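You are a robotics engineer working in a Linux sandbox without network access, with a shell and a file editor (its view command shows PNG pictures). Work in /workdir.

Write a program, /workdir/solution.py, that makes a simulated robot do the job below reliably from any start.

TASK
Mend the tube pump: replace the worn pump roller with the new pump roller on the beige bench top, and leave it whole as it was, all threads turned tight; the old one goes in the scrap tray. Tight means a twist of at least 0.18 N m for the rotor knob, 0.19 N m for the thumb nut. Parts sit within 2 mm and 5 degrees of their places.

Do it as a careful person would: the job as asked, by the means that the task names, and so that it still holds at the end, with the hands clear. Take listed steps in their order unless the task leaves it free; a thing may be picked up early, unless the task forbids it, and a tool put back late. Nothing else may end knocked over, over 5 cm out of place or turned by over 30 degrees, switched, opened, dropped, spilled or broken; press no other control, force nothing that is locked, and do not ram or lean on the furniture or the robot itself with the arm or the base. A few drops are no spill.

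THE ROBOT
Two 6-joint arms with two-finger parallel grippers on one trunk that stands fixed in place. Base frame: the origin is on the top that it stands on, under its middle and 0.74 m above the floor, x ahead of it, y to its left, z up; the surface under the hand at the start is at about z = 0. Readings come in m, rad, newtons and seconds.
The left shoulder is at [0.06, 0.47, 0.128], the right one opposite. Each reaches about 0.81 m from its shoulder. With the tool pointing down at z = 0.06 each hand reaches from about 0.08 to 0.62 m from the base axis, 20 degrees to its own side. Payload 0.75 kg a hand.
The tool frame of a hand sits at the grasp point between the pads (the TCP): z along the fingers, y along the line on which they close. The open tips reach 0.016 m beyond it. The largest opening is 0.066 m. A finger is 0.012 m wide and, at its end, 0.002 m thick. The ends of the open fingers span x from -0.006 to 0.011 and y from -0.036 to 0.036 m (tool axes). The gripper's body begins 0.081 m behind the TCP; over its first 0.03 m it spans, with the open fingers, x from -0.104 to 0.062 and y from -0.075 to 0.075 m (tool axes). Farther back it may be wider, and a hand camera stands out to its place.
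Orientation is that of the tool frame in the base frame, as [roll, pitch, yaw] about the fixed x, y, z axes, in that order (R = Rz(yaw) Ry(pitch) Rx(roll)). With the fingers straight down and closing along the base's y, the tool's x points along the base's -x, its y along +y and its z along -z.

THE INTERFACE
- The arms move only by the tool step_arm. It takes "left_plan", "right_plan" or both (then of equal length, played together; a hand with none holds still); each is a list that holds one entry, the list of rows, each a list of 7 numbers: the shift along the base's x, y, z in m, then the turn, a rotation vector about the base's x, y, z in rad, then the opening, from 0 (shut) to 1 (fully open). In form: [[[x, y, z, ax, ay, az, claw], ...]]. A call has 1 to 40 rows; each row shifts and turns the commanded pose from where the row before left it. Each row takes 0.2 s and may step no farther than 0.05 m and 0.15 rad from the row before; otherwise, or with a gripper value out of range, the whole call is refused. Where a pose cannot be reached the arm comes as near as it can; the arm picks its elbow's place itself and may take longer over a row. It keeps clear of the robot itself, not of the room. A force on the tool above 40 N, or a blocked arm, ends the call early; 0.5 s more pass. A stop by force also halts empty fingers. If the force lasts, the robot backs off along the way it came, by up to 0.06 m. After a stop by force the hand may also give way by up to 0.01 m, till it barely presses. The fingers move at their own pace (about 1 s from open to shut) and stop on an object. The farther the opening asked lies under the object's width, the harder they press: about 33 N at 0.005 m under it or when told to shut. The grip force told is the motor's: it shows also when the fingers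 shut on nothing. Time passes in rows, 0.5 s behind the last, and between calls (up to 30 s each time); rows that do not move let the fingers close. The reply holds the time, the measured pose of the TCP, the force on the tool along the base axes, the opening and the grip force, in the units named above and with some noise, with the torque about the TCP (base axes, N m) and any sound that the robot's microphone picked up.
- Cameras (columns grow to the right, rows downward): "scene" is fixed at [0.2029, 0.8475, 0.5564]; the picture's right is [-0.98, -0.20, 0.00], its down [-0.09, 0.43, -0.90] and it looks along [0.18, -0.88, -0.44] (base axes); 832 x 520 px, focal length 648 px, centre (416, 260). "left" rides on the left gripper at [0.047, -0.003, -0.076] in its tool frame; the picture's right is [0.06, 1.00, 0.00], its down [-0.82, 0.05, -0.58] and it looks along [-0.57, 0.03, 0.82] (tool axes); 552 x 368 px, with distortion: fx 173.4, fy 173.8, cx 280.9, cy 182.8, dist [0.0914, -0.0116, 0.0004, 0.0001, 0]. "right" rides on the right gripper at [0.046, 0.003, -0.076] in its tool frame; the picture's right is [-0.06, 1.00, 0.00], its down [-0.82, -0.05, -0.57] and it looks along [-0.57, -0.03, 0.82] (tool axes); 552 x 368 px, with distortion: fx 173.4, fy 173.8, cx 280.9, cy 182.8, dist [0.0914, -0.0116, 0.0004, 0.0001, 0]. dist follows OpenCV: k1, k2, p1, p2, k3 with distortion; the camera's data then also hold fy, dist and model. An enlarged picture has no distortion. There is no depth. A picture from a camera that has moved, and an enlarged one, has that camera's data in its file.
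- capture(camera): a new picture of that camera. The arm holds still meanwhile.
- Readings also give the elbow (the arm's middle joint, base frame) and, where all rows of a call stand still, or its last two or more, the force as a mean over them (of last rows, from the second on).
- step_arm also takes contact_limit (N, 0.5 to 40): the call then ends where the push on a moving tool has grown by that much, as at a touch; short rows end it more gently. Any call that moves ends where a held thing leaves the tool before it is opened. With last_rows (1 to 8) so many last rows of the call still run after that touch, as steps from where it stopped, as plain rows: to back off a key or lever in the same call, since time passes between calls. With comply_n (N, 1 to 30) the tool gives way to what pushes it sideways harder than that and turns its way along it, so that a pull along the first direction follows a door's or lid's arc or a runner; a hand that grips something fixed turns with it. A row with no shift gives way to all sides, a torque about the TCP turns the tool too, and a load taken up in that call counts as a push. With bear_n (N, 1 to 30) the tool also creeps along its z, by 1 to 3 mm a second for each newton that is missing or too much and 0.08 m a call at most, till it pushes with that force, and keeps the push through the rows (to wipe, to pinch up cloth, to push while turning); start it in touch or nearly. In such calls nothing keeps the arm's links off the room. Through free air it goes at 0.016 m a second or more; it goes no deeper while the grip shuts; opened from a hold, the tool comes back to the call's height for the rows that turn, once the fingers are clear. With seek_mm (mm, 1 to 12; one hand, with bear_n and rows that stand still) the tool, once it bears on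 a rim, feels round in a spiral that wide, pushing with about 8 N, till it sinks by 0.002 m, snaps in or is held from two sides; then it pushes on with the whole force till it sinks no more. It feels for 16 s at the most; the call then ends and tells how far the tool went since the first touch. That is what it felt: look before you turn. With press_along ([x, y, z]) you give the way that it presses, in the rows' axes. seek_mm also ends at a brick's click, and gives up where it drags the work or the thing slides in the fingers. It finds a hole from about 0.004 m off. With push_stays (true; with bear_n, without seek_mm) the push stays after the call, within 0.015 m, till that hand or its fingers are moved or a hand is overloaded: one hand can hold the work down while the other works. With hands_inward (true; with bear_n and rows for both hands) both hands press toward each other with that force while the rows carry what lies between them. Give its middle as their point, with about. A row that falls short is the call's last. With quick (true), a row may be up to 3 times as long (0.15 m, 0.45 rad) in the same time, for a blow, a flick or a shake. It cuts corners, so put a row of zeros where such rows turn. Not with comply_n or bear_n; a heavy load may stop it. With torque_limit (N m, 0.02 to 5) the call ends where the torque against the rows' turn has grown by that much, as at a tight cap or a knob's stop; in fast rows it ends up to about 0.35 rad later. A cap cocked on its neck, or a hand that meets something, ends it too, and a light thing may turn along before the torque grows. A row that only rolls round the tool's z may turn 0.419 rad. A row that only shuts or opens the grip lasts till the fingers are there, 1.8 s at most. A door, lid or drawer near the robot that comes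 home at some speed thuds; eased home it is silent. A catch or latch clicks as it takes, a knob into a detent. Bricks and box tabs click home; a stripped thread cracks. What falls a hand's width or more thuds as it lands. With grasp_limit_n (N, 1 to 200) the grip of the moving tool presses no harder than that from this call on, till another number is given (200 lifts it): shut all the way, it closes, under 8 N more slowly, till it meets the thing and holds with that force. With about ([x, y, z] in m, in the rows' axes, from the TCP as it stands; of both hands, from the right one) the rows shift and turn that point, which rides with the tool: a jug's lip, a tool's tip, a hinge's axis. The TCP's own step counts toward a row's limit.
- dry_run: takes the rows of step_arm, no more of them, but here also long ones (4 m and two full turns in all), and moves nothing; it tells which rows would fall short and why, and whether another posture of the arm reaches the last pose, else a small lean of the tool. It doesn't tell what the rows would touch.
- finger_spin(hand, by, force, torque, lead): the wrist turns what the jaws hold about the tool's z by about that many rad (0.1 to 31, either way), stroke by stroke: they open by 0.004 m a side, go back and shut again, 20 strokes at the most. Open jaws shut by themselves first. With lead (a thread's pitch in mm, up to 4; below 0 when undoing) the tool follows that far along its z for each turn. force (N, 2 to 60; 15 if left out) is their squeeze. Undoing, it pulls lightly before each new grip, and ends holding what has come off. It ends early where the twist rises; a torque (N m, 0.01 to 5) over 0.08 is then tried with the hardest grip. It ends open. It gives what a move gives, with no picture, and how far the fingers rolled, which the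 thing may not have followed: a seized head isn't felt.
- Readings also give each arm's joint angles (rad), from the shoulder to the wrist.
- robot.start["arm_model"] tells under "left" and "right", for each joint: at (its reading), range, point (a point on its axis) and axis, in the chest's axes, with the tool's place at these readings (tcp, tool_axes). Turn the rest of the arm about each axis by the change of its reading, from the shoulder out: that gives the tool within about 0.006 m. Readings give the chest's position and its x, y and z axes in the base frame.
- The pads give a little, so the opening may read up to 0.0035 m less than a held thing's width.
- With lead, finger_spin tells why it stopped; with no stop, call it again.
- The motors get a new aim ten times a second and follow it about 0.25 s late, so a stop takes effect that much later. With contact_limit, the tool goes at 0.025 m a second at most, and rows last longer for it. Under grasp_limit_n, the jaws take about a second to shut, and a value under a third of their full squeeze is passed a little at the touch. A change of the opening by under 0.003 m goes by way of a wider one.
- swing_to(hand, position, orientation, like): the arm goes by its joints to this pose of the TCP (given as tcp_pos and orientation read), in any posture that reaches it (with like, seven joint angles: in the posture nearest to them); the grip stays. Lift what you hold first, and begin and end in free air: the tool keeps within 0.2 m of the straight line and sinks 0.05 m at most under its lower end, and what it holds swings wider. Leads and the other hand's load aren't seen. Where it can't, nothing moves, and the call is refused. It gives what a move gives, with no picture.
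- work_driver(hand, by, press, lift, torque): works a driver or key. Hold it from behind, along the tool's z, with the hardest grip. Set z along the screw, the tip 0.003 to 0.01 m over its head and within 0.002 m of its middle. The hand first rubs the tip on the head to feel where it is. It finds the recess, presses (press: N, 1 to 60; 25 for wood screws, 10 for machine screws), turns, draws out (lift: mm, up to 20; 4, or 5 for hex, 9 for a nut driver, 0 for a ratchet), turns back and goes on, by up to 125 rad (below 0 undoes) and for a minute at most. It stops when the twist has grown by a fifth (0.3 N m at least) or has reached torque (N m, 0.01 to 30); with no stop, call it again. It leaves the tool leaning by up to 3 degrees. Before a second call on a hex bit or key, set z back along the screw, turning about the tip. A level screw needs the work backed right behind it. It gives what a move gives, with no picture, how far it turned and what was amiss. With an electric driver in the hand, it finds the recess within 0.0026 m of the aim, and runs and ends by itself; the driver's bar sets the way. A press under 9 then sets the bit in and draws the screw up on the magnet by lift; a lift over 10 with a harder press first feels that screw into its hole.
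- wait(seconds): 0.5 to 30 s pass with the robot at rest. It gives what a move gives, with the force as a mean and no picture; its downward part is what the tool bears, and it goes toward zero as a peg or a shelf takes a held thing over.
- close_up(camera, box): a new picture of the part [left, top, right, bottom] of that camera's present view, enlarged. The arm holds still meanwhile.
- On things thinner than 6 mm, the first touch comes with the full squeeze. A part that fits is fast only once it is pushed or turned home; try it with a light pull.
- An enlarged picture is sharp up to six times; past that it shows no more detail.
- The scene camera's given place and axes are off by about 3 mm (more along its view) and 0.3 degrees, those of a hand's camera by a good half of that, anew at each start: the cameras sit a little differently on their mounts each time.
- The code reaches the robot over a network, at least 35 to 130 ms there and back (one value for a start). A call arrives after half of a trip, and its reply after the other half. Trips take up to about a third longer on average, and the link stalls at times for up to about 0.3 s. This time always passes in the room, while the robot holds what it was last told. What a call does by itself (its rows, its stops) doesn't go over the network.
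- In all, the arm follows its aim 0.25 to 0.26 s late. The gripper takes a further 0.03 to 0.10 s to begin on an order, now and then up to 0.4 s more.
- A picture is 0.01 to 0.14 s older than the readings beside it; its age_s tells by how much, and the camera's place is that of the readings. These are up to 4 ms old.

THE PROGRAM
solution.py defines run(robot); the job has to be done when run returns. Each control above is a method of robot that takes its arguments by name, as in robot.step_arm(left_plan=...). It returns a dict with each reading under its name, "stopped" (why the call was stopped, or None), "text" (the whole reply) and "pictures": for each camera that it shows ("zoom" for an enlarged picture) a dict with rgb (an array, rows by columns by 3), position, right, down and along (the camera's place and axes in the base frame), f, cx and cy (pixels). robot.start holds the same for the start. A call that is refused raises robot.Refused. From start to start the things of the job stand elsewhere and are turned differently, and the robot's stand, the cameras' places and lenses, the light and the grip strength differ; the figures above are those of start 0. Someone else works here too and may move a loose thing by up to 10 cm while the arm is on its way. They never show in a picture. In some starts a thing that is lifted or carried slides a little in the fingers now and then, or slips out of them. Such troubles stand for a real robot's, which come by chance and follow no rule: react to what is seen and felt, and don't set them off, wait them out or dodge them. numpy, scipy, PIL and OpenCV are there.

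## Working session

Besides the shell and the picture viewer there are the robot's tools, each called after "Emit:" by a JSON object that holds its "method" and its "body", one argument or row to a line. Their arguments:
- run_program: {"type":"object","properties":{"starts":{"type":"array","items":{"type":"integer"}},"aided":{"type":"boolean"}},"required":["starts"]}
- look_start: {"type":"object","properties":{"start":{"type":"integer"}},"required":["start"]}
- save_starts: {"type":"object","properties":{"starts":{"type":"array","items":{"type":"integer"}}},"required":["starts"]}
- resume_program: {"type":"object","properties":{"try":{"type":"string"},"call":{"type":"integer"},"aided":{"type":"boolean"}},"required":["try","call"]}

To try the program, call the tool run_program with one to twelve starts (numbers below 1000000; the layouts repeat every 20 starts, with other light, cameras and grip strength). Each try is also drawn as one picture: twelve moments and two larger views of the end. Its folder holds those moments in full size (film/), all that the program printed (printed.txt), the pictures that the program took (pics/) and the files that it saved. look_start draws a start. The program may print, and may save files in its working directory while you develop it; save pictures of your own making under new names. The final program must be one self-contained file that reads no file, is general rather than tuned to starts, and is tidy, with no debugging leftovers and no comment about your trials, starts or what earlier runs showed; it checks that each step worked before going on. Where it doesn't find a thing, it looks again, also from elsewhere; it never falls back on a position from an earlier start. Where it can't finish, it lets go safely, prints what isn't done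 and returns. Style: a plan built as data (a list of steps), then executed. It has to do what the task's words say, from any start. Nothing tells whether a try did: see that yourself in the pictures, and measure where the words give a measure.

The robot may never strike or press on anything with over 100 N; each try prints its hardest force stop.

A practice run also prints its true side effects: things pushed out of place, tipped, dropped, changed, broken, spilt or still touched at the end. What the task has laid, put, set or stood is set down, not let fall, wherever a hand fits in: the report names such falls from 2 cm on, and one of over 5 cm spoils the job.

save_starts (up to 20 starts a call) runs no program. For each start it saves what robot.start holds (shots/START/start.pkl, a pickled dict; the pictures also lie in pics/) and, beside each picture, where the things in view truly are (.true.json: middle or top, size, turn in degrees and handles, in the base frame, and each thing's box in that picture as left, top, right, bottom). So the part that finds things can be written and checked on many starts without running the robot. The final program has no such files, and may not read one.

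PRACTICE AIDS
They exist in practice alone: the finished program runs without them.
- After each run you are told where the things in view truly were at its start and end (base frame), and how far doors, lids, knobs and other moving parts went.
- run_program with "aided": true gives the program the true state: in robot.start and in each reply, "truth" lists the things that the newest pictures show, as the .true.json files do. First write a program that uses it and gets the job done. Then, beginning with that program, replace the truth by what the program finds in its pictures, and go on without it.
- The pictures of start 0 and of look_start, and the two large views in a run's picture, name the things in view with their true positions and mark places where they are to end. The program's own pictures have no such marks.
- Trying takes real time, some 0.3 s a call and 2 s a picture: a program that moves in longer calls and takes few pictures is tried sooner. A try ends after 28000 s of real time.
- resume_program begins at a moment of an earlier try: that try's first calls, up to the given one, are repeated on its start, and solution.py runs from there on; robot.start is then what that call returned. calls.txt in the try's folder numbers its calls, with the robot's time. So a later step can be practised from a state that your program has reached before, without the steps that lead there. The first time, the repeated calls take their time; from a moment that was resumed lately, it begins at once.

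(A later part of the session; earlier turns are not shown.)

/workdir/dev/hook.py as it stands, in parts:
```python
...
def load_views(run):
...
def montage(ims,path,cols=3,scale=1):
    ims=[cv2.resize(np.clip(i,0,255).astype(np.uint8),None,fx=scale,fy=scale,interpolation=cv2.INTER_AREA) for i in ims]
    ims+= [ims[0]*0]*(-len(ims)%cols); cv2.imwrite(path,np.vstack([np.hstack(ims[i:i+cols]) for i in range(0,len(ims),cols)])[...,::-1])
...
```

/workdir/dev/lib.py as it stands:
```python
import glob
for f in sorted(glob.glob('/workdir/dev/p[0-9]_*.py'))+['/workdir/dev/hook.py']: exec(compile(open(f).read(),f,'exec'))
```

View /workdir/start0/pics/000_scene.png

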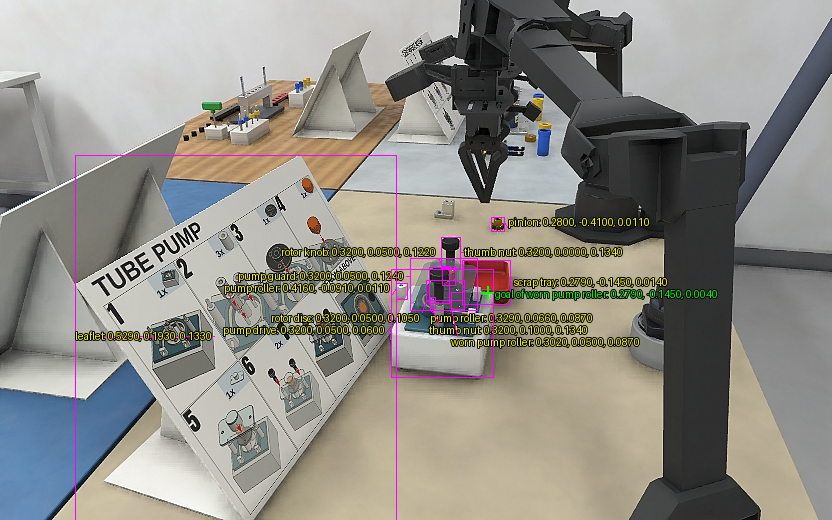

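```bash
cd /workdir; ls runs; ls runs/016_start5; cat runs/016_start5/trace.txt | cut -c1-200; head -5 runs/016_start5/calls.txt; tail -3 runs/016_start5/calls.txt
```

```text
002_start4
003_start11
004_start13
005_start17
005_start6
005_start7
006_start13
007_start13
008_start13
009_start11
009_start13
010_start13
011_start13
012_start13
013_start0
013_start11
013_start14
013_start3
013_start5
013_start6
014_start0
014_start11
014_start25
014_start3
014_start36
014_start5
014_start6
015_start13
015_start5
015_start6
016_start13
016_start5
016_start6
calls.txt
film
film.png
log.pkl
pics
printed.txt
solution.py
state_disc.pkl
state_guard.pkl
state_knob.pkl
state_left_nut.pkl
state_new.pkl
state_right_nut.pkl
state_scrap.pkl
trace.txt
views.pkl
      v0 calibrate_mount 0.94/90 moved [1.8, -1.9, -2.1] [0.0, -0.0, -0.0]
      v5 calibrate_mount 0.94/90 moved [-0.3, -0.4, -0.5] [-0.0, -0.0, 0.0]
[31-31 t43] choose_grip(left nut) left [0.0, 0.0, 38.0] tilt [0.0, 0.0] yaw -120.0
      v14 fit_pump 0.73/204 moved [-0.0, 0.8, 0.4] [0.1, -0.0, 0.0]
[40-41 t63] close_on(left left nut)  F[-2.0, 3.0, 1.0] gap 23.2
[44-45 t73] close_on(left left nut)  F[-0.0, 2.0, 0.0] gap 23.7
[48-49 t83] close_on(left left nut)  F[-2.0, 3.0, -0.0] gap 23.3
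[52-53 t92] close_on(left left nut)  F[0.0, 0.0, 1.0] gap 24.3
[56-57 t102] close_on(left left nut)  F[0.0, 2.0, 1.0] gap 23.4
[60-61 t111] close_on(left left nut)  F[-0.0, 2.0, 0.0] gap 23.6
[62-65 t117] comes_up(left) False F[1.0, 1.0, -2.0] gap 23.4
[67-68 t124] close_on(left left nut)  F[1.0, 0.0, 1.0] gap 23.8
[69-72 t130] comes_up(left) True F[0.0, 1.0, -1.0] gap 23.8
[37-72 t130] unscrew(left left nut) [-0.3, 0.9, 38.3] tilt [-0.2, 0.0] yaw 85.2 F[0.0, 1.0, -1.0] gap 23.8
[72-73 t130] close_on(left left nut)  F[-1.0, 1.0, -1.0] gap 23.2
      v15 refit_held 0.90/81 moved [-0.3, -0.3, 1.2] [-0.0, 0.4, 0.0]
[31-75 t132] pick(left nut) left
[75-75 t132] parking_spot(left left nut) [88.0, 200.0, 0.0] tilt [0.0, 0.0] yaw 15.0 F[-0.0, -1.0, -1.0] gap 23.2
      v16 refit_held 0.89/80 moved [0.0, -0.1, -0.1] [-0.0, -0.1, -0.0]
[79-83 t145] lower(left left nut) 0.0003 F[-1.0, 2.0, 13.0] gap 23.2
      v17 refit_loose 0.93/106 moved [-0.2, -0.6, 0.4] [0.1, -0.0, 0.0]
[75-87 t148] set_down(left left nut)  F[0.0, -0.0, -2.0] gap 37.1
STATE left_nut call 87
[87-87 t148] choose_grip(right nut) left [0.0, 0.0, 38.0] tilt [0.0, 0.0] yaw -90.0
      v18 fit_pump 0.66/265 moved [-1.3, -0.2, -0.6] [-0.2, -0.1, -0.2]
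[94-95 t159] close_on(left right nut)  F[-1.0, 3.0, 0.0] gap 22.5
[98-99 t169] close_on(left right nut)  F[0.0, 2.0, -0.0] gap 22.7
[102-103 t179] close_on(left right nut)  F[-1.0, 2.0, 1.0] gap 23.1
[106-107 t189] close_on(left right nut)  F[-1.0, 3.0, 0.0] gap 23.3
[110-111 t198] close_on(left right nut)  F[-0.0, 1.0, 0.0] gap 23.4
[114-115 t208] close_on(left right nut)  F[-1.0, 2.0, 0.0] gap 23.7
[116-119 t214] comes_up(left) False F[0.0, 2.0, -3.0] gap 23.4
[123-124 t222] close_on(left right nut)  F[0.0, -1.0, 4.0] gap 23.2
[125-128 t228] comes_up(left) True F[-1.0, 1.0, -1.0] gap 23.2
[92-128 t228] unscrew(left right nut) [0.3, -0.6, 38.0] tilt [-0.4, -0.6] yaw 72.8 F[-1.0, 1.0, -1.0] gap 23.2
[128-129 t229] close_on(left right nut)  F[0.0, -0.0, -0.0] gap 22.9
      v19 refit_held 0.89/77 moved [-0.1, -0.3, 1.7] [0.1, 0.1, 0.0]
[87-131 t230] pick(right nut) left
[131-131 t230] parking_spot(left right nut) [304.0, 200.0, 0.0] tilt [0.0, 0.0] yaw 15.0 F[-1.0, -0.0, -2.0] gap 22.9
      v20 refit_held 0.90/78 moved [-0.0, -0.2, -0.2] [0.0, 0.1, 0.0]
[135-139 t243] lower(left right nut) 0.0021 F[-1.0, -0.0, 7.0] gap 22.9
      v21 refit_loose 0.88/100 moved [-0.3, -1.9, 0.2] [-0.1, -0.0, 0.0]
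[131-143 t246] set_down(left right nut)  F[1.0, -1.0, -2.0] gap 37.0
STATE right_nut call 143
[143-143 t246] choose_grip(guard) left [0.0, 3.0, 27.0] tilt [0.0, 0.0] yaw -90.0
      v22 fit_pump 0.70/266 moved [0.5, 0.1, 0.2] [0.1, 0.1, 0.1]
[151-152 t255] close_on(left guard)  F[-1.0, 1.0, 4.0] gap 41.3
      v25 refit_held 0.19/13 moved [-5.1, -2.4, -0.7] [0.0, -0.3, 0.0]
[143-154 t257] pick(guard) left
[154-154 t257] parking_spot(left guard) [296.0, 360.0, 0.0] tilt [0.0, 0.0] yaw -120.0 F[-0.0, -2.0, -2.0] gap 41.3
      v26 refit_held 0.07/4 moved [3.5, -0.7, -0.3] [-0.1, 0.6, 0.1]
[158-162 t266] lower(left guard) 0.0009 F[-1.0, 2.0, 8.0] gap 41.3
      v27 refit_loose 0.35/28 moved [0.7, 0.1, -0.2] [0.0, 0.0, 0.0]
[154-166 t271] set_down(left guard)  F[0.0, -0.0, -1.0] gap 53.2
STATE guard call 166
[166-166 t271] choose_grip(knob) left [0.0, 0.0, 16.0] tilt [0.0, 0.0] yaw -90.0
      v28 fit_pump 0.78/284 moved [-0.1, -0.1, -0.1] [0.0, -0.0, -0.0]
[174-175 t282] close_on(left knob)  F[-1.0, 6.0, 0.0] gap 26.4
[178-179 t292] close_on(left knob)  F[-2.0, 2.0, -0.0] gap 26.5
[183-184 t302] close_on(left knob)  F[-1.0, 1.0, 2.0] gap 26.6
[185-188 t308] comes_up(left) False F[1.0, -2.0, -3.0] gap 26.6
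[191-192 t315] close_on(left knob)  F[-1.0, 4.0, 0.0] gap 26.7
[193-196 t321] comes_up(left) False F[0.0, 0.0, 3.0] gap 26.7
[201-202 t330] close_on(left knob)  F[-0.0, 1.0, 4.0] gap 27.0
[203-206 t335] comes_up(left) False F[0.0, -2.0, 0.0] gap 26.9
[210-211 t343] close_on(left knob)  F[-0.0, -2.0, 0.0] gap 24.8
[212-215 t349] comes_up(left) False F[2.0, -4.0, -11.0] gap 24.8
[219-220 t357] close_on(left knob)  F[0.0, 1.0, -1.0] gap 26.5
[221-223 t362] comes_up(left) True F[-0.0, 0.0, -2.0] gap 26.5
[172-223 t362] unscrew(left knob) [0.0, -0.1, 16.0] tilt [-0.0, -0.7] yaw 79.1 F[-0.0, 0.0, -2.0] gap 26.5
[223-224 t362] close_on(left knob)  F[0.0, 1.0, -0.0] gap 26.2
      v30 refit_held 0.73/70 moved [-0.0, -0.8, 0.6] [-0.1, 0.0, 0.0]
[166-226 t364] pick(knob) left
[226-226 t364] parking_spot(left knob) [400.0, 224.0, 0.0] tilt [0.0, 0.0] yaw 105.0 F[1.0, -1.0, -0.0] gap 26.2
      v31 refit_held 0.73/69 moved [-0.1, -0.6, -1.7] [-0.2, -0.1, -0.0]
[233-237 t377] lower(left knob) 0.0059 F[1.0, -1.0, 1.0] gap 26.1
      v32 refit_loose 0.53/65 moved [1.6, 2.8, -2.1] [0.0, 0.0, -0.0]
[226-241 t380] set_down(left knob)  F[-0.0, -0.0, -1.0] gap 38.8
STATE knob call 241
[241-241 t380] choose_grip(disc) left [0.0, 3.0, 22.5] tilt [0.0, 0.0] yaw -90.0
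      v33 fit_pump 0.78/281 moved [0.2, 0.2, 0.1] [-0.0, -0.0, 0.0]
[249-250 t389] close_on(left disc)  F[1.0, 1.0, 6.0] gap 21.0
      v36 refit_held 0.51/67 moved [-0.3, -0.3, -0.7] [-1.1, -0.9, -0.2]
[241-252 t391] pick(disc) left
[252-252 t391] parking_spot(left disc) [440.0, 328.0, 0.0] tilt [0.0, 0.0] yaw -120.0 F[1.0, -2.0, -3.0] gap 21.0
      v37 refit_held 0.83/111 moved [-0.1, -0.6, -0.5] [-0.3, -0.1, 0.0]
[256-260 t401] lower(left disc) 0.0019 F[-4.0, 2.0, 8.0] gap 21.0
      v38 refit_loose 1.00/130 moved [0.4, 0.5, -0.0] [-0.1, -0.0, -0.2]
[252-264 t405] set_down(left disc)  F[0.0, -0.0, -2.0] gap 33.2
STATE disc call 264
[264-264 t405] choose_grip(worn roller) right [0.0, 5.9, 25.9] tilt [-0.0, -14.2] yaw -90.0
      v39 fit_pump 0.73/234 moved [0.7, -0.4, 0.3] [0.1, 0.1, -0.1]
[279-280 t426] close_on(right worn roller)  F[0.0, -2.0, -0.0] gap 17.2
      v42 refit_held 1.00/80 moved [0.1, 0.0, 0.1] [0.1, 0.1, 0.0]
[264-282 t429] pick(worn roller) right
      v43 refit_held 1.00/80 moved [0.0, -0.0, -0.0] [-0.0, -0.0, -0.0]
[286-291 t439] lower(right worn roller) -0.0006 F[-0.0, -1.0, 7.0] gap 17.2
      v44 refit_loose 1.00/93 moved [0.8, 0.1, 0.0] [0.0, 0.1, 0.0]
[282-295 t444] set_down(right worn roller tray)  F[-0.0, 0.0, -1.0] gap 29.1
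STATE scrap call 295
[295-295 t444] choose_grip(new roller) left [-2.1, 2.1, 27.0] tilt [0.0, 0.0] yaw -45.0
      v45 refit_loose 1.00/97 moved [1.0, 0.3, 0.7] [-0.1, -0.1, 0.0]
[309-310 t469] close_on(left new roller)  F[0.0, -0.0, 0.0] gap 16.8
      v48 refit_held 0.97/77 moved [0.3, -0.5, 1.0] [-0.4, -0.1, -0.0]
[295-312 t471] pick(new roller) left
STATE new call 312
1 2.4 s step_arm
2 5.4 s step_arm
3 5.5 s close_up
4 8.4 s step_arm
5 8.6 s close_up
310 469.1 s step_arm
311 471.2 s step_arm
312 471.3 s close_up
```

```bash
cd /workdir; cat > tmp/d1.py <<'E'
exec(open('/workdir/dev/lib.py').read())
V=load_views('runs/016_start5')
montage([V[i].rgb for i in (14,15,22,23,24,25,28,30,33,34,35,36)],'tmp/m.png',3,0.9)
montage([V[i].rgb for i in (39,40,41,42,43,44,45,46,47,48,27,38)],'tmp/m2.png',3,0.9)
E
python3 tmp/d1.py
```

```text
(no output)
```

View /workdir/tmp/m.png

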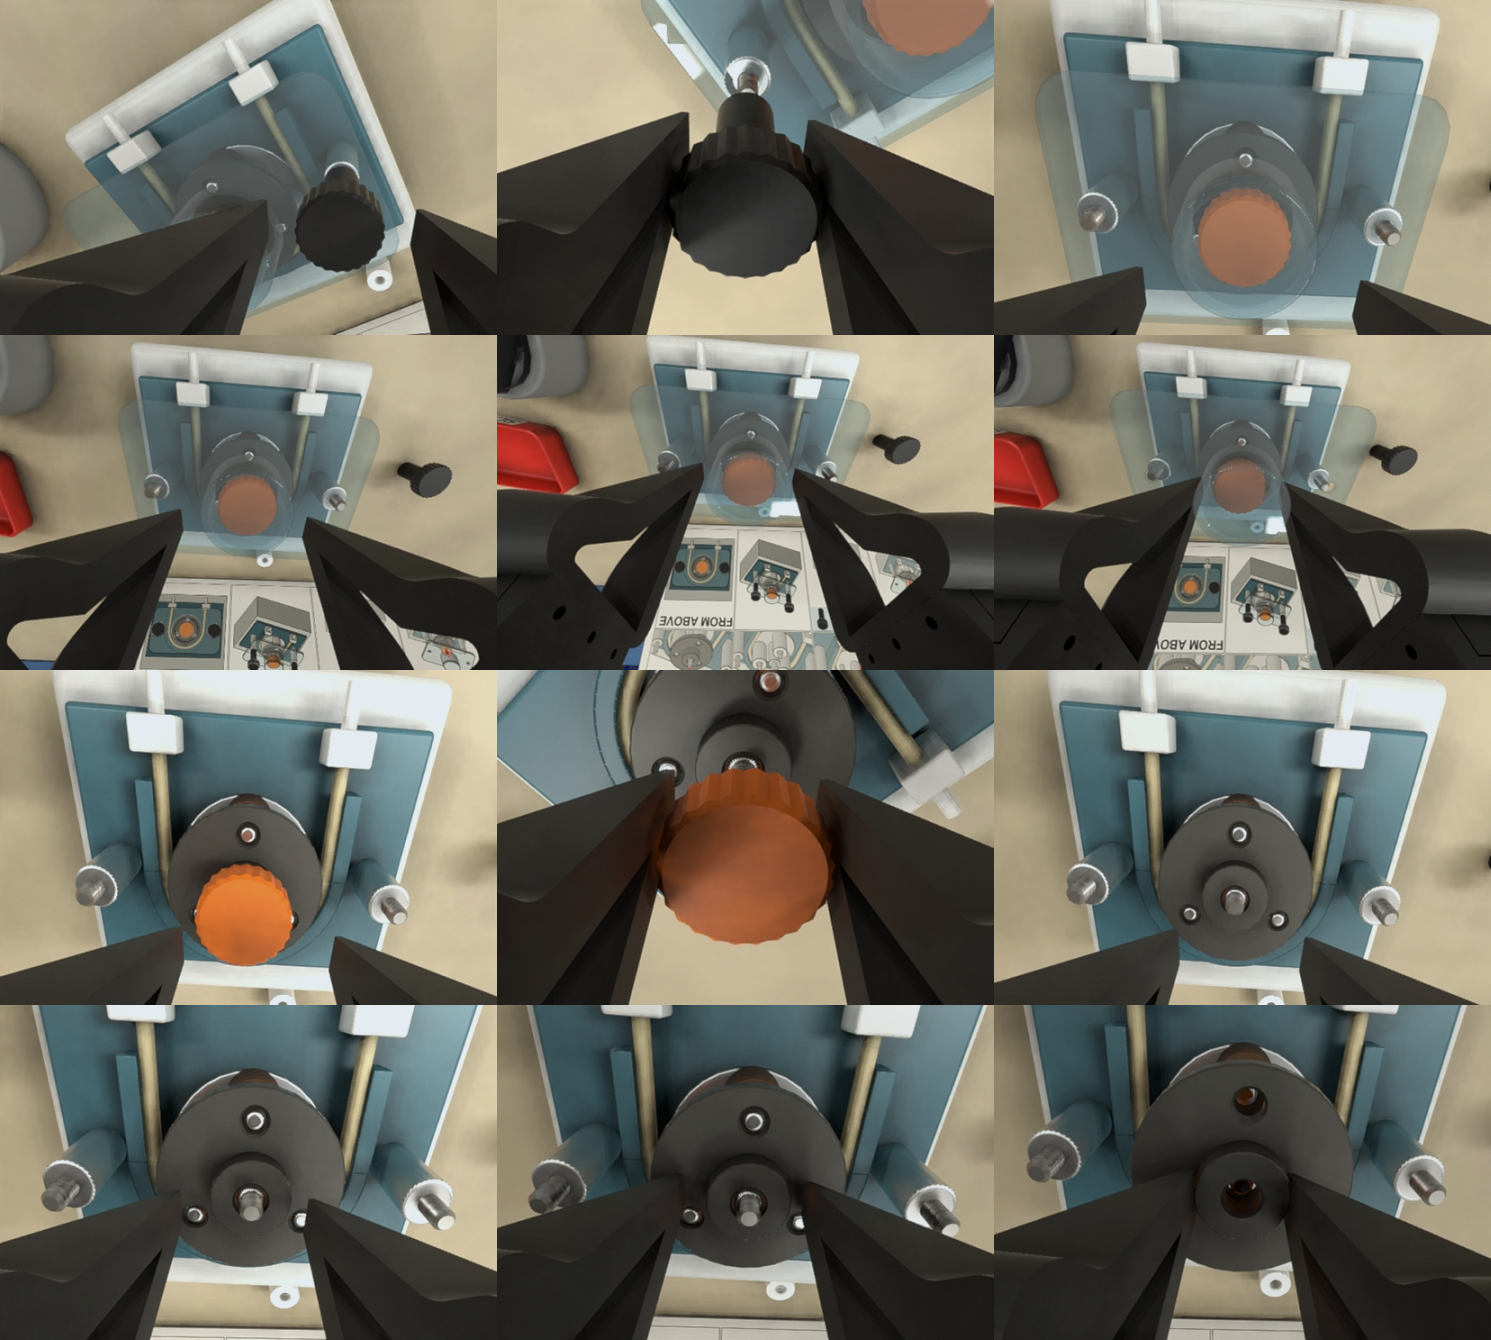

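View /workdir/tmp/m2.png

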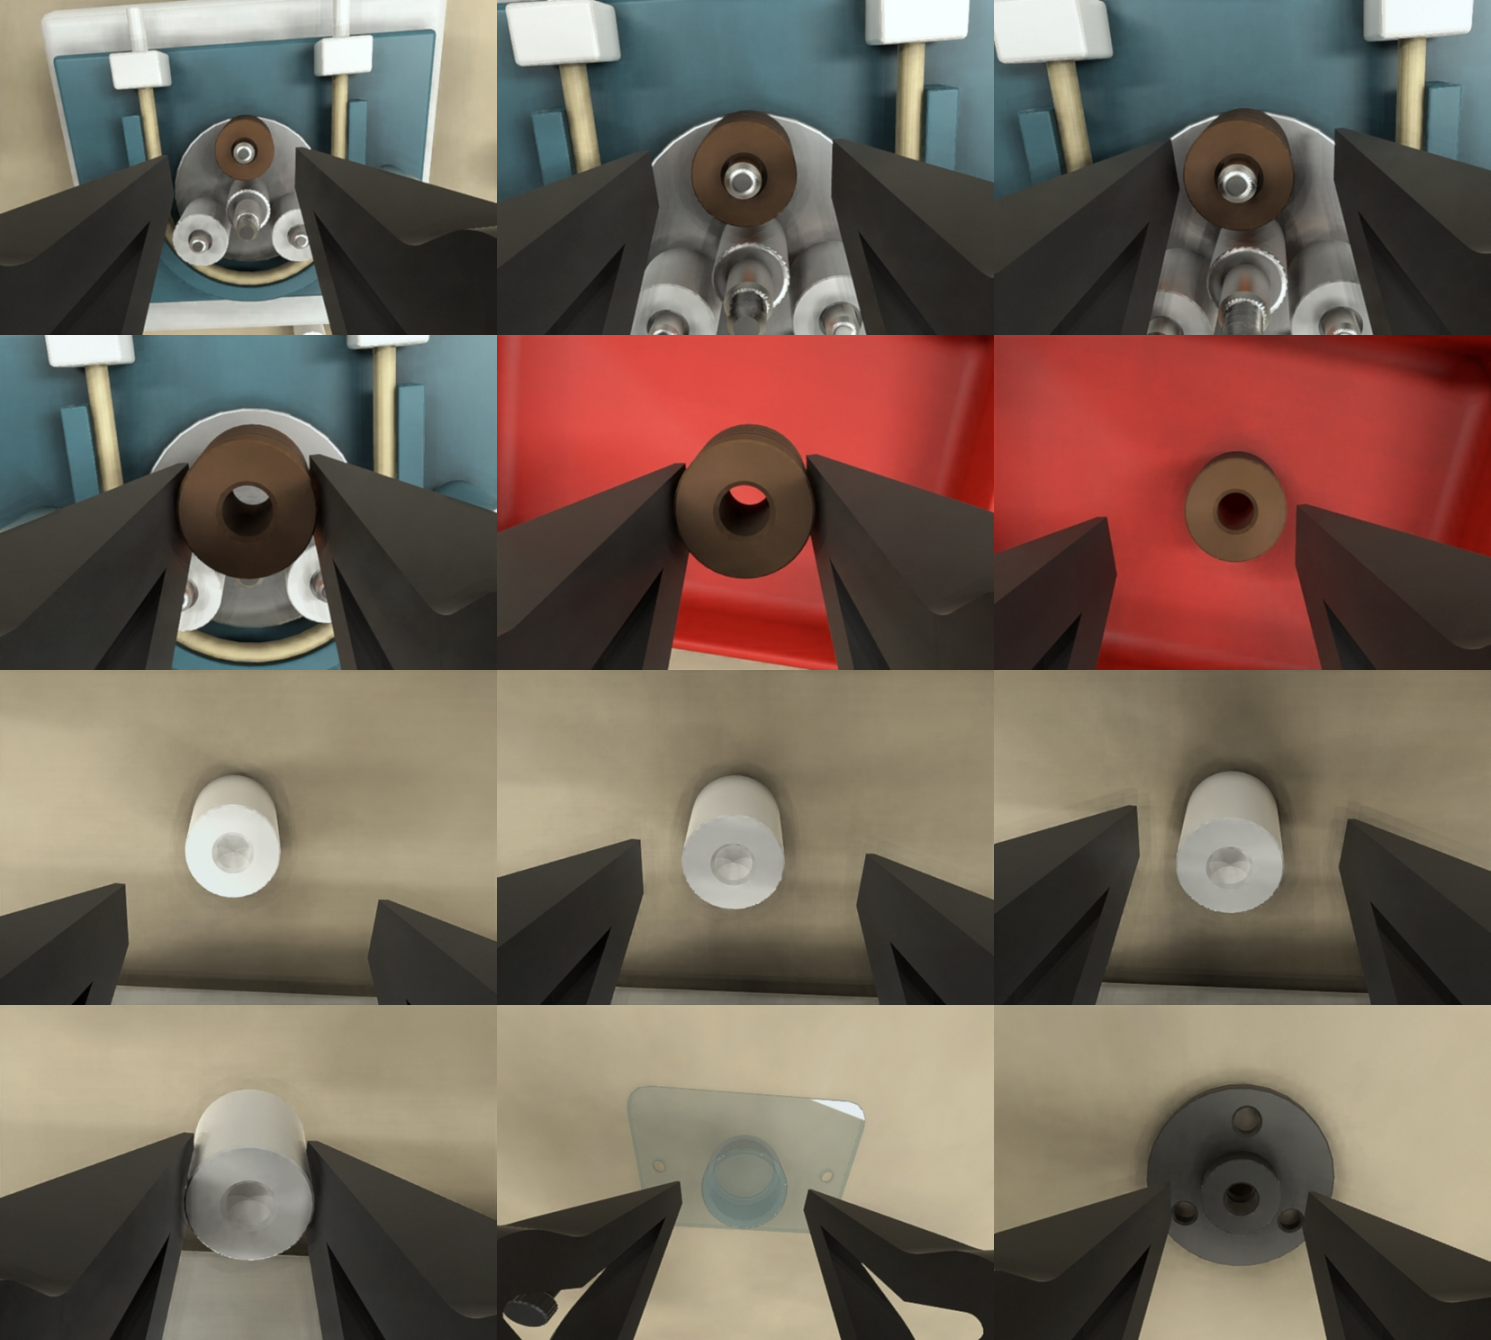

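```bash
cd /workdir; cat > tmp/d2.py <<'E'
import pickle,numpy as np
np.set_printoptions(suppress=True,linewidth=200,precision=1)
L=pickle.load(open('runs/016_start5/log.pkl','rb'))
for lo,hi,s in((78,86,'left'),(134,142,'left'),(157,165,'left'),(231,240,'left'),(255,263,'left'),(285,294,'right'),(62,73,'left')):
    prev=None
    for n,name,k,r in L:
        if lo<=n<=hi and name=='step_arm':
            rows=np.array(k[s+'_plan'][0]); p=np.array(r[s+'_tcp_pos'])*1000
            print(n,'cmd',rows[:,:3].sum(0)*1000,np.degrees(rows[:,3:6].sum(0)),'went',None if prev is None else p-prev,'F',r[s+'_ft_force'],'gap',r[s+'_finger_gap']); prev=p
    print()
E
python3 tmp/d2.py; cat tmp/c4.py
```

```text
79 cmd [  2.3  -0.6 -37.8] [0.3 0.5 0.1] went None F [0.5, 0.0, 1.5] gap 0.0232
80 cmd [-1.5 -0.2 -2. ] [-0.1  0.4  0.1] went [ 0.1 -0.3 -2.1] F [1.0, -0.5, 1.5] gap 0.0232
81 cmd [-1.6 -0.  -2. ] [-0.   0.4  0.1] went [-2.3 -0.5 -2.4] F [-0.3, -0.2, 1.1] gap 0.0232
82 cmd [ 0.6  0.5 -2. ] [ 0.1 -0.2 -0.1] went [-0.3  0.5 -1.9] F [0.5, 0.2, 0.9] gap 0.0232
83 cmd [ 0.8  0.1 -2. ] [ 0.  -0.2 -0.1] went [ 0.  -0.4 -0.8] F [-0.8, 2.3, 13.1] gap 0.0232
84 cmd [0. 0. 1.] [0. 0. 0.] went [ 0.  -0.1  0. ] F [0.1, 0.1, 7.9] gap 0.0232
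85 cmd [0. 0. 0.] [0. 0. 0.] went [ 0.1  0.6 -0.9] F [-0.3, 0.3, 0.4] gap 0.0371
86 cmd [ 1.  -0.6 36. ] [ 0.  -0.3  0.3] went [ 2.6  2.9 30. ] F [0.0, -0.3, -1.6] gap 0.0371

135 cmd [  0.5  -2.6 -37.9] [ 0.4  0.8 -0. ] went None F [-0.3, 0.1, 2.4] gap 0.0229
136 cmd [-0.9  1.1 -2. ] [0.3 0.3 0.2] went [-0.4  0.3 -2.1] F [0.3, 0.2, 0.4] gap 0.0229
137 cmd [-0.4  0.8 -2. ] [ 0.2  0.1 -0. ] went [-0.6  0.6 -2.3] F [-0.8, -0.2, -0.4] gap 0.0229
138 cmd [ 0.2  0.1 -2. ] [ 0.  -0.1 -0. ] went [-0.2  0.3 -0.5] F [0.0, -0.4, 1.1] gap 0.0229
139 cmd [ 0.4 -0.1 -2. ] [-0.  -0.1 -0. ] went [ 0.1  0.5 -1.6] F [-1.1, -0.2, 6.6] gap 0.0229
140 cmd [0. 0. 1.] [0. 0. 0.] went [0. 0. 0.] F [-0.7, -0.7, 5.5] gap 0.0229
141 cmd [0. 0. 0.] [0. 0. 0.] went [0.8 0.5 0. ] F [0.3, -0.1, 0.6] gap 0.037
142 cmd [ 1.   0.1 36.1] [ 0.2 -0.2  0.3] went [-1.9  2.4 25.6] F [0.7, -0.6, -1.9] gap 0.037

158 cmd [  1.2  -0.5 -38. ] [ 0.2  0.6 -1. ] went None F [-0.2, 0.1, 0.8] gap 0.0413
159 cmd [-0.5  0.3 -2. ] [0.1 0.2 0.1] went [-0.9  0.4 -2.4] F [-0.2, -0.6, 0.5] gap 0.0413
160 cmd [ 0.3 -0.1 -2. ] [-0.  -0.1  0.1] went [ 0.3 -0.3 -2. ] F [1.3, 1.6, 0.8] gap 0.0413
161 cmd [ 0.  0. -2.] [0. 0. 0.] went [ 0.   0.1 -1.5] F [0.5, 0.1, 0.5] gap 0.0413
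162 cmd [ 0.  0. -2.] [0.  0.  0.1] went [ 0.3 -0.1 -0.4] F [-1.1, 1.6, 7.9] gap 0.0413
163 cmd [0. 0. 1.] [0. 0. 0.] went [0. 0. 0.] F [-2.1, 0.2, 10.3] gap 0.0413
164 cmd [0. 0. 0.] [0. 0. 0.] went [0.1 0.1 0.1] F [-0.7, 0.1, -0.4] gap 0.0532
165 cmd [ 1.   0.2 46.6] [ 0.2 -0.3  0.4] went [-3.6  2.5 37. ] F [0.1, -0.1, -1.2] gap 0.0532

231 cmd [ 3.2 -1.2  0.5] [0.1 0.4 0. ] went None F [-2.2, 2.1, -1.0] gap 0.0261
232 cmd [ 3.2 -0.1  4.6] [-0.3 -0.7  0.1] went [ 1.5 -0.8  1.5] F [-1.7, 1.0, -0.6] gap 0.0261
233 cmd [1.7 0.5 3.1] [ 0.2 -0.5  0.2] went [2.9 2.  1. ] F [-0.7, 0.5, -0.8] gap 0.0261
234 cmd [-1.1 -1.5 -2. ] [-0.4  0.3 -0.2] went [-1.1 -2.1 -0.1] F [-0.4, 0.3, -0.1] gap 0.0261
235 cmd [-0.   0.6 -2. ] [ 0.2  0.  -0. ] went [ 1.  -0.5  0.3] F [0.7, -1.2, 0.1] gap 0.0261
236 cmd [-1.1  1.1 -2. ] [0.3 0.3 0. ] went [ 0.6  0.8 -0.1] F [-0.7, 0.5, 1.3] gap 0.0261
237 cmd [-1.6  0.2 -2. ] [0.1 0.5 0.1] went [-0.3 -0.4 -0.1] F [1.1, -0.7, 1.3] gap 0.0261
238 cmd [0. 0. 1.] [0. 0. 0.] went [-1.1  1.  -0.8] F [0.3, 0.2, 0.2] gap 0.0261
239 cmd [0. 0. 0.] [0. 0. 0.] went [-0.3 -0.3 -0.1] F [-0.7, 0.0, 0.6] gap 0.0388
240 cmd [ 0.7  0.2 36.5] [ 0.  -0.2  0.4] went [-2.7  3.  24.1] F [-0.1, -0.2, -1.0] gap 0.0388

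256 cmd [  0.4  -2.  -35.5] [ 0.2  0.2 -0.4] went None F [0.9, -0.3, 0.2] gap 0.021
257 cmd [-0.3  0.  -2. ] [ 0.   0.1 -0. ] went [-0.6 -0.5 -2.2] F [0.8, 0.3, 0.8] gap 0.021
258 cmd [ 0.2  0.4 -2. ] [ 0.1 -0.1 -0.1] went [-0.1  0.6 -3. ] F [-0.1, 0.2, 1.3] gap 0.021
259 cmd [ 0.4 -0.4 -2. ] [-0.1 -0.1  0.2] went [ 0.   0.  -0.4] F [0.0, 0.9, 4.9] gap 0.021
260 cmd [ 0.4 -0.3 -2. ] [-0.1 -0.1  0.1] went [ 0.1  0.  -0.1] F [-4.1, 1.8, 8.3] gap 0.021
261 cmd [0. 0. 1.] [0. 0. 0.] went [0. 0. 0.] F [-2.7, 1.6, 10.2] gap 0.021
262 cmd [0. 0. 0.] [0. 0. 0.] went [0.2 0.3 0.1] F [-0.4, -0.5, -0.3] gap 0.0332
263 cmd [ 0.2 -0.1 34.3] [ 0.2 -0.1  0.1] went [-3.9  0.8 18.2] F [0.0, -0.4, -2.1] gap 0.0332

286 cmd [  1.2   1.5 -39.8] [-1.  -0.  -0.1] went None F [0.8, 0.0, 0.2] gap 0.0172
287 cmd [-0.8  0.6 -2. ] [ 0.2  0.2 -0.1] went [-0.2  0.1 -2.5] F [-0.3, 1.4, 1.5] gap 0.0172
288 cmd [-0.6  0.5 -2. ] [ 0.1  0.2 -0.1] went [-0.8  0.6 -3.4] F [-0.3, 0.1, 1.8] gap 0.0172
289 cmd [ 0.  0. -2.] [0. 0. 0.] went [-0.1 -0.2 -1. ] F [-0.1, 0.6, 2.2] gap 0.0172
290 cmd [ 0.3  0.  -2. ] [ 0.  -0.1  0.1] went [ 0.4  0.1 -2.2] F [0.2, -0.1, 2.2] gap 0.0172
291 cmd [ 0.  0. -2.] [0.  0.  0.1] went [-0.6  0.9  0.2] F [-0.5, -0.8, 7.3] gap 0.0172
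292 cmd [0. 0. 1.] [0. 0. 0.] went [0. 0. 0.] F [0.4, 0.5, 7.6] gap 0.0172
293 cmd [0. 0. 0.] [0. 0. 0.] went [ 0.3 -0.1 -0.1] F [0.0, 0.8, 0.3] gap 0.0291
294 cmd [-0.4 -0.3 36.9] [-0.1  0.   0.1] went [-2.1 -5.9 25.5] F [-0.1, 0.1, -1.2] gap 0.0291

62 cmd [0. 0. 1.] [-17.5  -1.8 326.3] went None F [1.0, -0.1, -4.5] gap 0.0234
63 cmd [0. 0. 2.] [0. 0. 0.] went [0. 0. 0.] F [-0.9, 1.4, -4.9] gap 0.0234
64 cmd [0. 0. 2.] [0. 0. 0.] went [0. 0. 0.] F [0.6, -0.9, -10.5] gap 0.0234
65 cmd [ 0.  0. -4.] [0. 0. 0.] went [0.  0.1 0. ] F [0.8, 0.6, -1.7] gap 0.0234
66 cmd [0. 0. 0.] [0. 0. 0.] went [0.4 0.  0.1] F [-0.3, 0.3, -0.9] gap 0.0362
67 cmd [0. 0. 0.] [  17.5    1.8 -326.2] went [-0.3 -0.4  0.3] F [0.0, 1.4, -1.3] gap 0.0362
68 cmd [0. 0. 0.] [0. 0. 0.] went [ 0.9  0.1 -0.1] F [0.8, 0.3, 0.6] gap 0.0238
69 cmd [0. 0. 1.] [-17.5  -1.8 326.2] went [-1.1  0.3  0.7] F [0.6, -0.1, -1.2] gap 0.0238
70 cmd [0. 0. 2.] [0. 0. 0.] went [ 0.  -0.1  0.2] F [-0.3, 0.6, -1.0] gap 0.0238
71 cmd [0. 0. 2.] [0. 0. 0.] went [ 0.1 -0.5  2.2] F [-0.5, 1.5, -0.4] gap 0.0238
72 cmd [0. 0. 2.] [0. 0. 0.] went [ 0.1 -0.1  1.9] F [0.1, 0.6, -1.2] gap 0.0238
73 cmd [0. 0. 0.] [0. 0. 0.] went [0.2 0.  0.5] F [-1.4, 1.1, -1.2] gap 0.0232

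exec(open('/workdir/dev/lib.py').read())
class Rb:
    start=None;Refused=None;n=0
for s in (0,5,6,3,36):
    run=f'runs/014_start{s}'; V=load_views(run); L,R,pump=restore(run+'/state_s.pkl',Rb()); A=dict(left=L,right=R)
    job=Job.__new__(Job); rb=Rb(); rb.start=pickle.load(open(f'shots/{s%20}/start.pkl','rb')); job=Job(rb)
    for a in job.arms: o=A[a.side]; a.offsets,a.mount,a.gains=o.offsets,o.mount,o.gains; A[a.side]=a
    job.pump=pump; views=[A[v.side].develop(v.shot) for i,v in enumerate(V[2:]) if i%6<4]
    job.tray=max(map(find_tray,views),key=lambda o:o[0])[1]
    t=[t for v in V for t in v.truth if t['name']=='pump roller' and t['centre'][2]<.03][0]
    p=job.parts['new roller']; p.place='bench'; p.pose=upright(*t['centre'][:2]); job.map_bench(views); print('layout',s)
    def d(a,T,p): return f'{a.side} yaw {dg(facing(T))} lean {dg(np.arccos(-T[2,2]))} strain {job.strain(a,T,p,.01,.005):.2f}'
    for n in('left nut','right nut','guard','knob','disc','worn roller'):
        p=job.parts[n]; t0=time.time(); a,g=job.choose_grip(p,shifted(job.tray,UP*.004) if 'worn' in n else None); s1=d(a,job.pose_of(p)@g,p); p.place='hand'; p.pose=inv(g); spot=job.parking_spot(a,p) if 'worn' not in n else job.easiest_turn(a,p,shifted(job.tray,UP*.004))[0]; s2=d(a,spot@g,p); p.place='bench'; p.pose=spot
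        print('  ',n,s1,'->',mm(spot[:2,3]),s2,round(time.time()-t0,1))
    p=job.parts['new roller']; a,g=job.choose_grip(p,job.pump@p.seat); print('   new',d(a,p.pose@g,p))
```

```bash
cd /workdir; cut -c1-220 runs/012_start13/printed.txt | tail -60; grep -n "def \|torque_limit" runs/012_start13/solution.py | tail -20
```

```text
   ! 53 None stops so far: 1, the hardest at 40 N
   ! 54 None stops so far: 1, the hardest at 40 N
   ! 55 None stops so far: 1, the hardest at 40 N
  q 0.019 tz -0.001 [-3.1  3.5  2.6] 32.9
   ! 56 None stops so far: 1, the hardest at 40 N
  q 0.033 tz -0.13 [-3.3  4.3  0.3] 32.7
   ! 57 None stops so far: 1, the hardest at 40 N
  q 0.068 tz -0.1 [-3.7  3.9  0.4] 32.8
   ! 58 None stops so far: 1, the hardest at 40 N
  q 0.089 tz -0.101 [-2.3  2.   2.1] 32.7
   ! 59 None stops so far: 1, the hardest at 40 N
  q 0.127 tz -0.158 [-1.   1.   0.2] 32.8
   ! 60 None stops so far: 1, the hardest at 40 N
  q 0.157 tz -0.153 [-0.9 -0.3  3. ] 33.4
   ! 61 None stops so far: 1, the hardest at 40 N
  q 0.185 tz -0.128 [-1.5  1.3 -0.1] 32.5
  truth [([0.32, 0.1, 0.134], -99.0, 0), ([0.32, 0.0, 0.134], -90.0, 0)]
  truth [([0.32, 0.05, 0.06], -90.0, 0)]
   ! 63 None stops so far: 1, the hardest at 40 N
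  q 0.216 tz -0.172 [-0.2 -0.3  0.7] 32.8
   ! 64 None stops so far: 1, the hardest at 40 N
  q 0.243 tz -0.137 [-1.4  1.   0.6] 33.0
   ! 65 None stops so far: 1, the hardest at 40 N
  q 0.272 tz -0.243 [-1.1  1.1  3.5] 32.8
   ! 66 None stops so far: 1, the hardest at 40 N
  q 0.302 tz -0.218 [-1.3  1.3  0.6] 33.4
   ! 67 None stops so far: 1, the hardest at 40 N
  q 0.335 tz -0.223 [ 0.4 -0.2 -0.4] 33.0
   ! 68 None stops so far: 1, the hardest at 40 N
  q 0.361 tz -0.247 [-1.  -0.4 -0.3] 33.0
  truth [([0.32, 0.1, 0.134], -108.0, 0), ([0.32, 0.0, 0.134], -90.0, 0)]
  truth [([0.32, 0.05, 0.06], -90.0, 0)]
   ! 70 None stops so far: 1, the hardest at 40 N
  q 0.389 tz -0.246 [-1.   1.3  0.8] 33.0
   ! 71 None stops so far: 1, the hardest at 40 N
  q 0.419 tz -0.267 [-0.4  0.8 -0.2] 32.8
   ! 72 None stops so far: 1, the hardest at 40 N
  q 0.45 tz -0.273 [-1.9  1.7  0.7] 33.0
   ! 73 None stops so far: 1, the hardest at 40 N
  q 0.476 tz -0.311 [-2.1  2.2 -0.1] 33.0
   ! 74 None stops so far: 1, the hardest at 40 N
  q 0.504 tz -0.37 [-3.   2.8 -0.4] 33.1
   ! 75 None stops so far: 1, the hardest at 40 N
  q 0.539 tz -0.359 [-1.6  2.  -0.1] 32.4
  truth [([0.32, 0.1, 0.134], -117.0, 0), ([0.32, 0.0, 0.134], -90.0, 0)]
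  truth [([0.32, 0.05, 0.06], -90.0, 0)]
   ! 77 None stops so far: 1, the hardest at 40 N
  q 0.56 tz -0.388 [-2.2  3.3 -0.5] 32.7
   ! 78 None stops so far: 1, the hardest at 40 N
  q 0.588 tz -0.394 [-1.7  2.2  0.4] 32.6
   ! 79 None stops so far: 1, the hardest at 40 N
  q 0.625 tz -0.381 [ 0.5 -0.7  0.5] 32.6
   ! 80 None stops so far: 1, the hardest at 40 N
  q 0.649 tz -0.445 [0.4 0.1 0.5] 33.1
   ! 81 None stops so far: 1, the hardest at 40 N
  q 0.677 tz -0.473 [-1.8  0.5  0.8] 33.0
   ! 82 None stops so far: 1, the hardest at 40 N
  q 0.707 tz -0.452 [-0.2 -0.2 -0.1] 33.2
  truth [([0.32, 0.1, 0.134], -125.0, 0), ([0.32, 0.0, 0.134], -90.0, 0)]
  truth [([0.32, 0.05, 0.06], -90.0, 0)]
508:    def __getattr__(s, name):
509:        def f(**k):
515:def mm(v): return np.round(np.array(v)*1000,1).tolist()
516:def dg(v): return np.round(np.degrees(v),1).tolist()
517:def show(T): return f'{mm(T[:3,3])} tilt {dg(T[:2,2])} yaw {dg(heading(T))}'
518:def extra(r): return ' | '.join(l for l in r['text'].split('\n') if not l.startswith(('left_','right_','left joints allow','right joints allow','chest','t:')))
519:def state(name,obj,robot):
522:        def persistent_id(s,o):
527:def restore(path,robot):
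530:        def persistent_load(s,i): return robot if i=='robot' else G[i]
532:def setup(robot):
545:def relook(a,pump):
547:def tr(robot,name): print('  truth',[(t['centre'],t['yaw'],t['tilt']) for t in robot.truth if t['name']==name])
548:def st(a,pump,r=None): print('  at',show(inv(pump)@a.pose@np.diag([-1,1,-1,1])),'gap',a.gap,a.reading('grasp_force'),'F',a.reading('ft_force'),a.reading('torque'),*( [r['stopped'],extra(r)] if isinstance(r,dict) else []))
549:def run(robot):
553:def go(robot,t0):
555:    def rep(tag): print(tag,'read-cmd',mm(a.read_pose[:3,3]-a.command[:3,3]),dg(between(a.command,a.read_pose)[1]),a.joints)
569:    def tw(): print('  q',round(q0-a.joints[5],3),'tz',round(float(a.reading('torque')@a.read_pose[:3,2]),3),a.reading('ft_force'),a.reading('grasp_force'))
570:    def pics(): a.look(apply(pump,PLATE)); tr(robot,'thumb nut'); tr(robot,'pump drive')
574:    a.play(a.roll_rows(2,.2),torque_limit=.08); tw(); pics()
```

```bash
cd /workdir; cut -c1-260 runs/012_start13/printed.txt | grep -v "None stops so far" | sed -n 1,60p | tail -32; sed -n 553,590p runs/012_start13/solution.py
```

```text
  q -0.176 tz 0.066 [-2.9  2.9  6.5] 33.3
  q -0.206 tz 0.048 [-1.7  2.6 10.5] 33.3
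  q -0.236 tz 0.059 [-2.4  2.3  9.9] 33.8
  q -0.274 tz 0.053 [-2.4  2.8  6.8] 33.3
  q -0.304 tz 0.028 [-1.2  3.8  6.8] 33.3
  q -1.524 tz 0.022 [-2.7  3.6  7.3] 32.8
  truth [([0.32, 0.1, 0.134], -6.0, 0), ([0.32, 0.0, 0.134], -90.0, 0)]
  truth [([0.32, 0.05, 0.06], -90.0, 0)]
   ! 48 stopped in row 9 (left hand): the torque grew by the amount asked; the commanded pose is now the measured one stops so far: 1, the hardest at 40 N | stopped in row 9 (left hand): the torque grew by the amount asked; the commanded pose is now the measur
  q 0.026 tz 0.041 [ 0.2  0.1 -2.2] 10.5
  truth [([0.32, 0.1, 0.134], -90.0, 0), ([0.32, 0.0, 0.134], -90.0, 0)]
  truth [([0.32, 0.05, 0.06], -90.0, 0)]
  q 0.019 tz -0.001 [-3.1  3.5  2.6] 32.9
  q 0.033 tz -0.13 [-3.3  4.3  0.3] 32.7
  q 0.068 tz -0.1 [-3.7  3.9  0.4] 32.8
  q 0.089 tz -0.101 [-2.3  2.   2.1] 32.7
  q 0.127 tz -0.158 [-1.   1.   0.2] 32.8
  q 0.157 tz -0.153 [-0.9 -0.3  3. ] 33.4
  q 0.185 tz -0.128 [-1.5  1.3 -0.1] 32.5
  truth [([0.32, 0.1, 0.134], -99.0, 0), ([0.32, 0.0, 0.134], -90.0, 0)]
  truth [([0.32, 0.05, 0.06], -90.0, 0)]
  q 0.216 tz -0.172 [-0.2 -0.3  0.7] 32.8
  q 0.243 tz -0.137 [-1.4  1.   0.6] 33.0
  q 0.272 tz -0.243 [-1.1  1.1  3.5] 32.8
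  q 0.302 tz -0.218 [-1.3  1.3  0.6] 33.4
  q 0.335 tz -0.223 [ 0.4 -0.2 -0.4] 33.0
  q 0.361 tz -0.247 [-1.  -0.4 -0.3] 33.0
  truth [([0.32, 0.1, 0.134], -108.0, 0), ([0.32, 0.0, 0.134], -90.0, 0)]
  truth [([0.32, 0.05, 0.06], -90.0, 0)]
  q 0.389 tz -0.246 [-1.   1.3  0.8] 33.0
  q 0.419 tz -0.267 [-0.4  0.8 -0.2] 32.8
  q 0.45 tz -0.273 [-1.9  1.7  0.7] 33.0
def go(robot,t0):
    L,R,pump=setup(robot); a=L
    def rep(tag): print(tag,'read-cmd',mm(a.read_pose[:3,3]-a.command[:3,3]),dg(between(a.command,a.read_pose)[1]),a.joints)
    rep('tracked')
    for ang in(2.5,-5,2.5): a.play(a.roll_rows(ang*.7)); rep('roll')
    T=pointing_down((.17,.28,.25),.1,.1)
    r=a.call('swing_to',hand='left',position=T[:3,3].tolist(),orientation=Rotation.from_matrix(T[:3,:3]).as_euler('xyz').tolist()); print(extra(r),r['t']); a.command=T.copy(); rep('swung')
    for ang in(2.5,-5,2.5): a.play(a.roll_rows(ang*.7)); rep('roll')
    goal=pointing_down((.37,0,.14)); sh,tu=between(a.command,goal)
    r=robot.dry_run(left_plan=[[[*sh.tolist(),*tu.tolist(),1]]+[[0,0,.003,0,0,0,1]]*8]); print(r['text'][-900:])
    r=a.call('capture',camera='left'); print(r.keys())
    G=pump@pointing_down((-.05,0,.149),np.pi/2)
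    a.travel(shifted(G,(0,0,.05))); pump=relook(a,pump); G=pump@pointing_down((-.05,0,.149),np.pi/2)
    a.travel(G,pace=.015); print(a.settle(G)); a.set_gap(0,grasp_limit_n=200); st(a,pump)
    state('t',(L,R,pump),robot)
    q0=a.joints[5]
    def tw(): print('  q',round(q0-a.joints[5],3),'tz',round(float(a.reading('torque')@a.read_pose[:3,2]),3),a.reading('ft_force'),a.reading('grasp_force'))
    def pics(): a.look(apply(pump,PLATE)); tr(robot,'thumb nut'); tr(robot,'pump drive')
    for i in range(10): a.play(a.roll_rows(-.03)); tw()
    a.play(a.roll_rows(-1.2)); tw(); pics()
    a.set_gap(0,grasp_limit_n=10)
    a.play(a.roll_rows(2,.2),torque_limit=.08); tw(); pics()
    a.set_gap(.035); a.settle(pump@pointing_down((-.05,0,.149),heading(inv(pump)@a.pose@np.diag([-1,1,-1,1])))); a.set_gap(0,grasp_limit_n=200); tw()
    a.command=a.command@frame(turn=(0,0,between(np.eye(4),inv(a.command)@a.read_pose)[1][2]))
    for i in range(24):
        a.play(a.roll_rows(.03)); tw()
        if i%6==5: pics()
```

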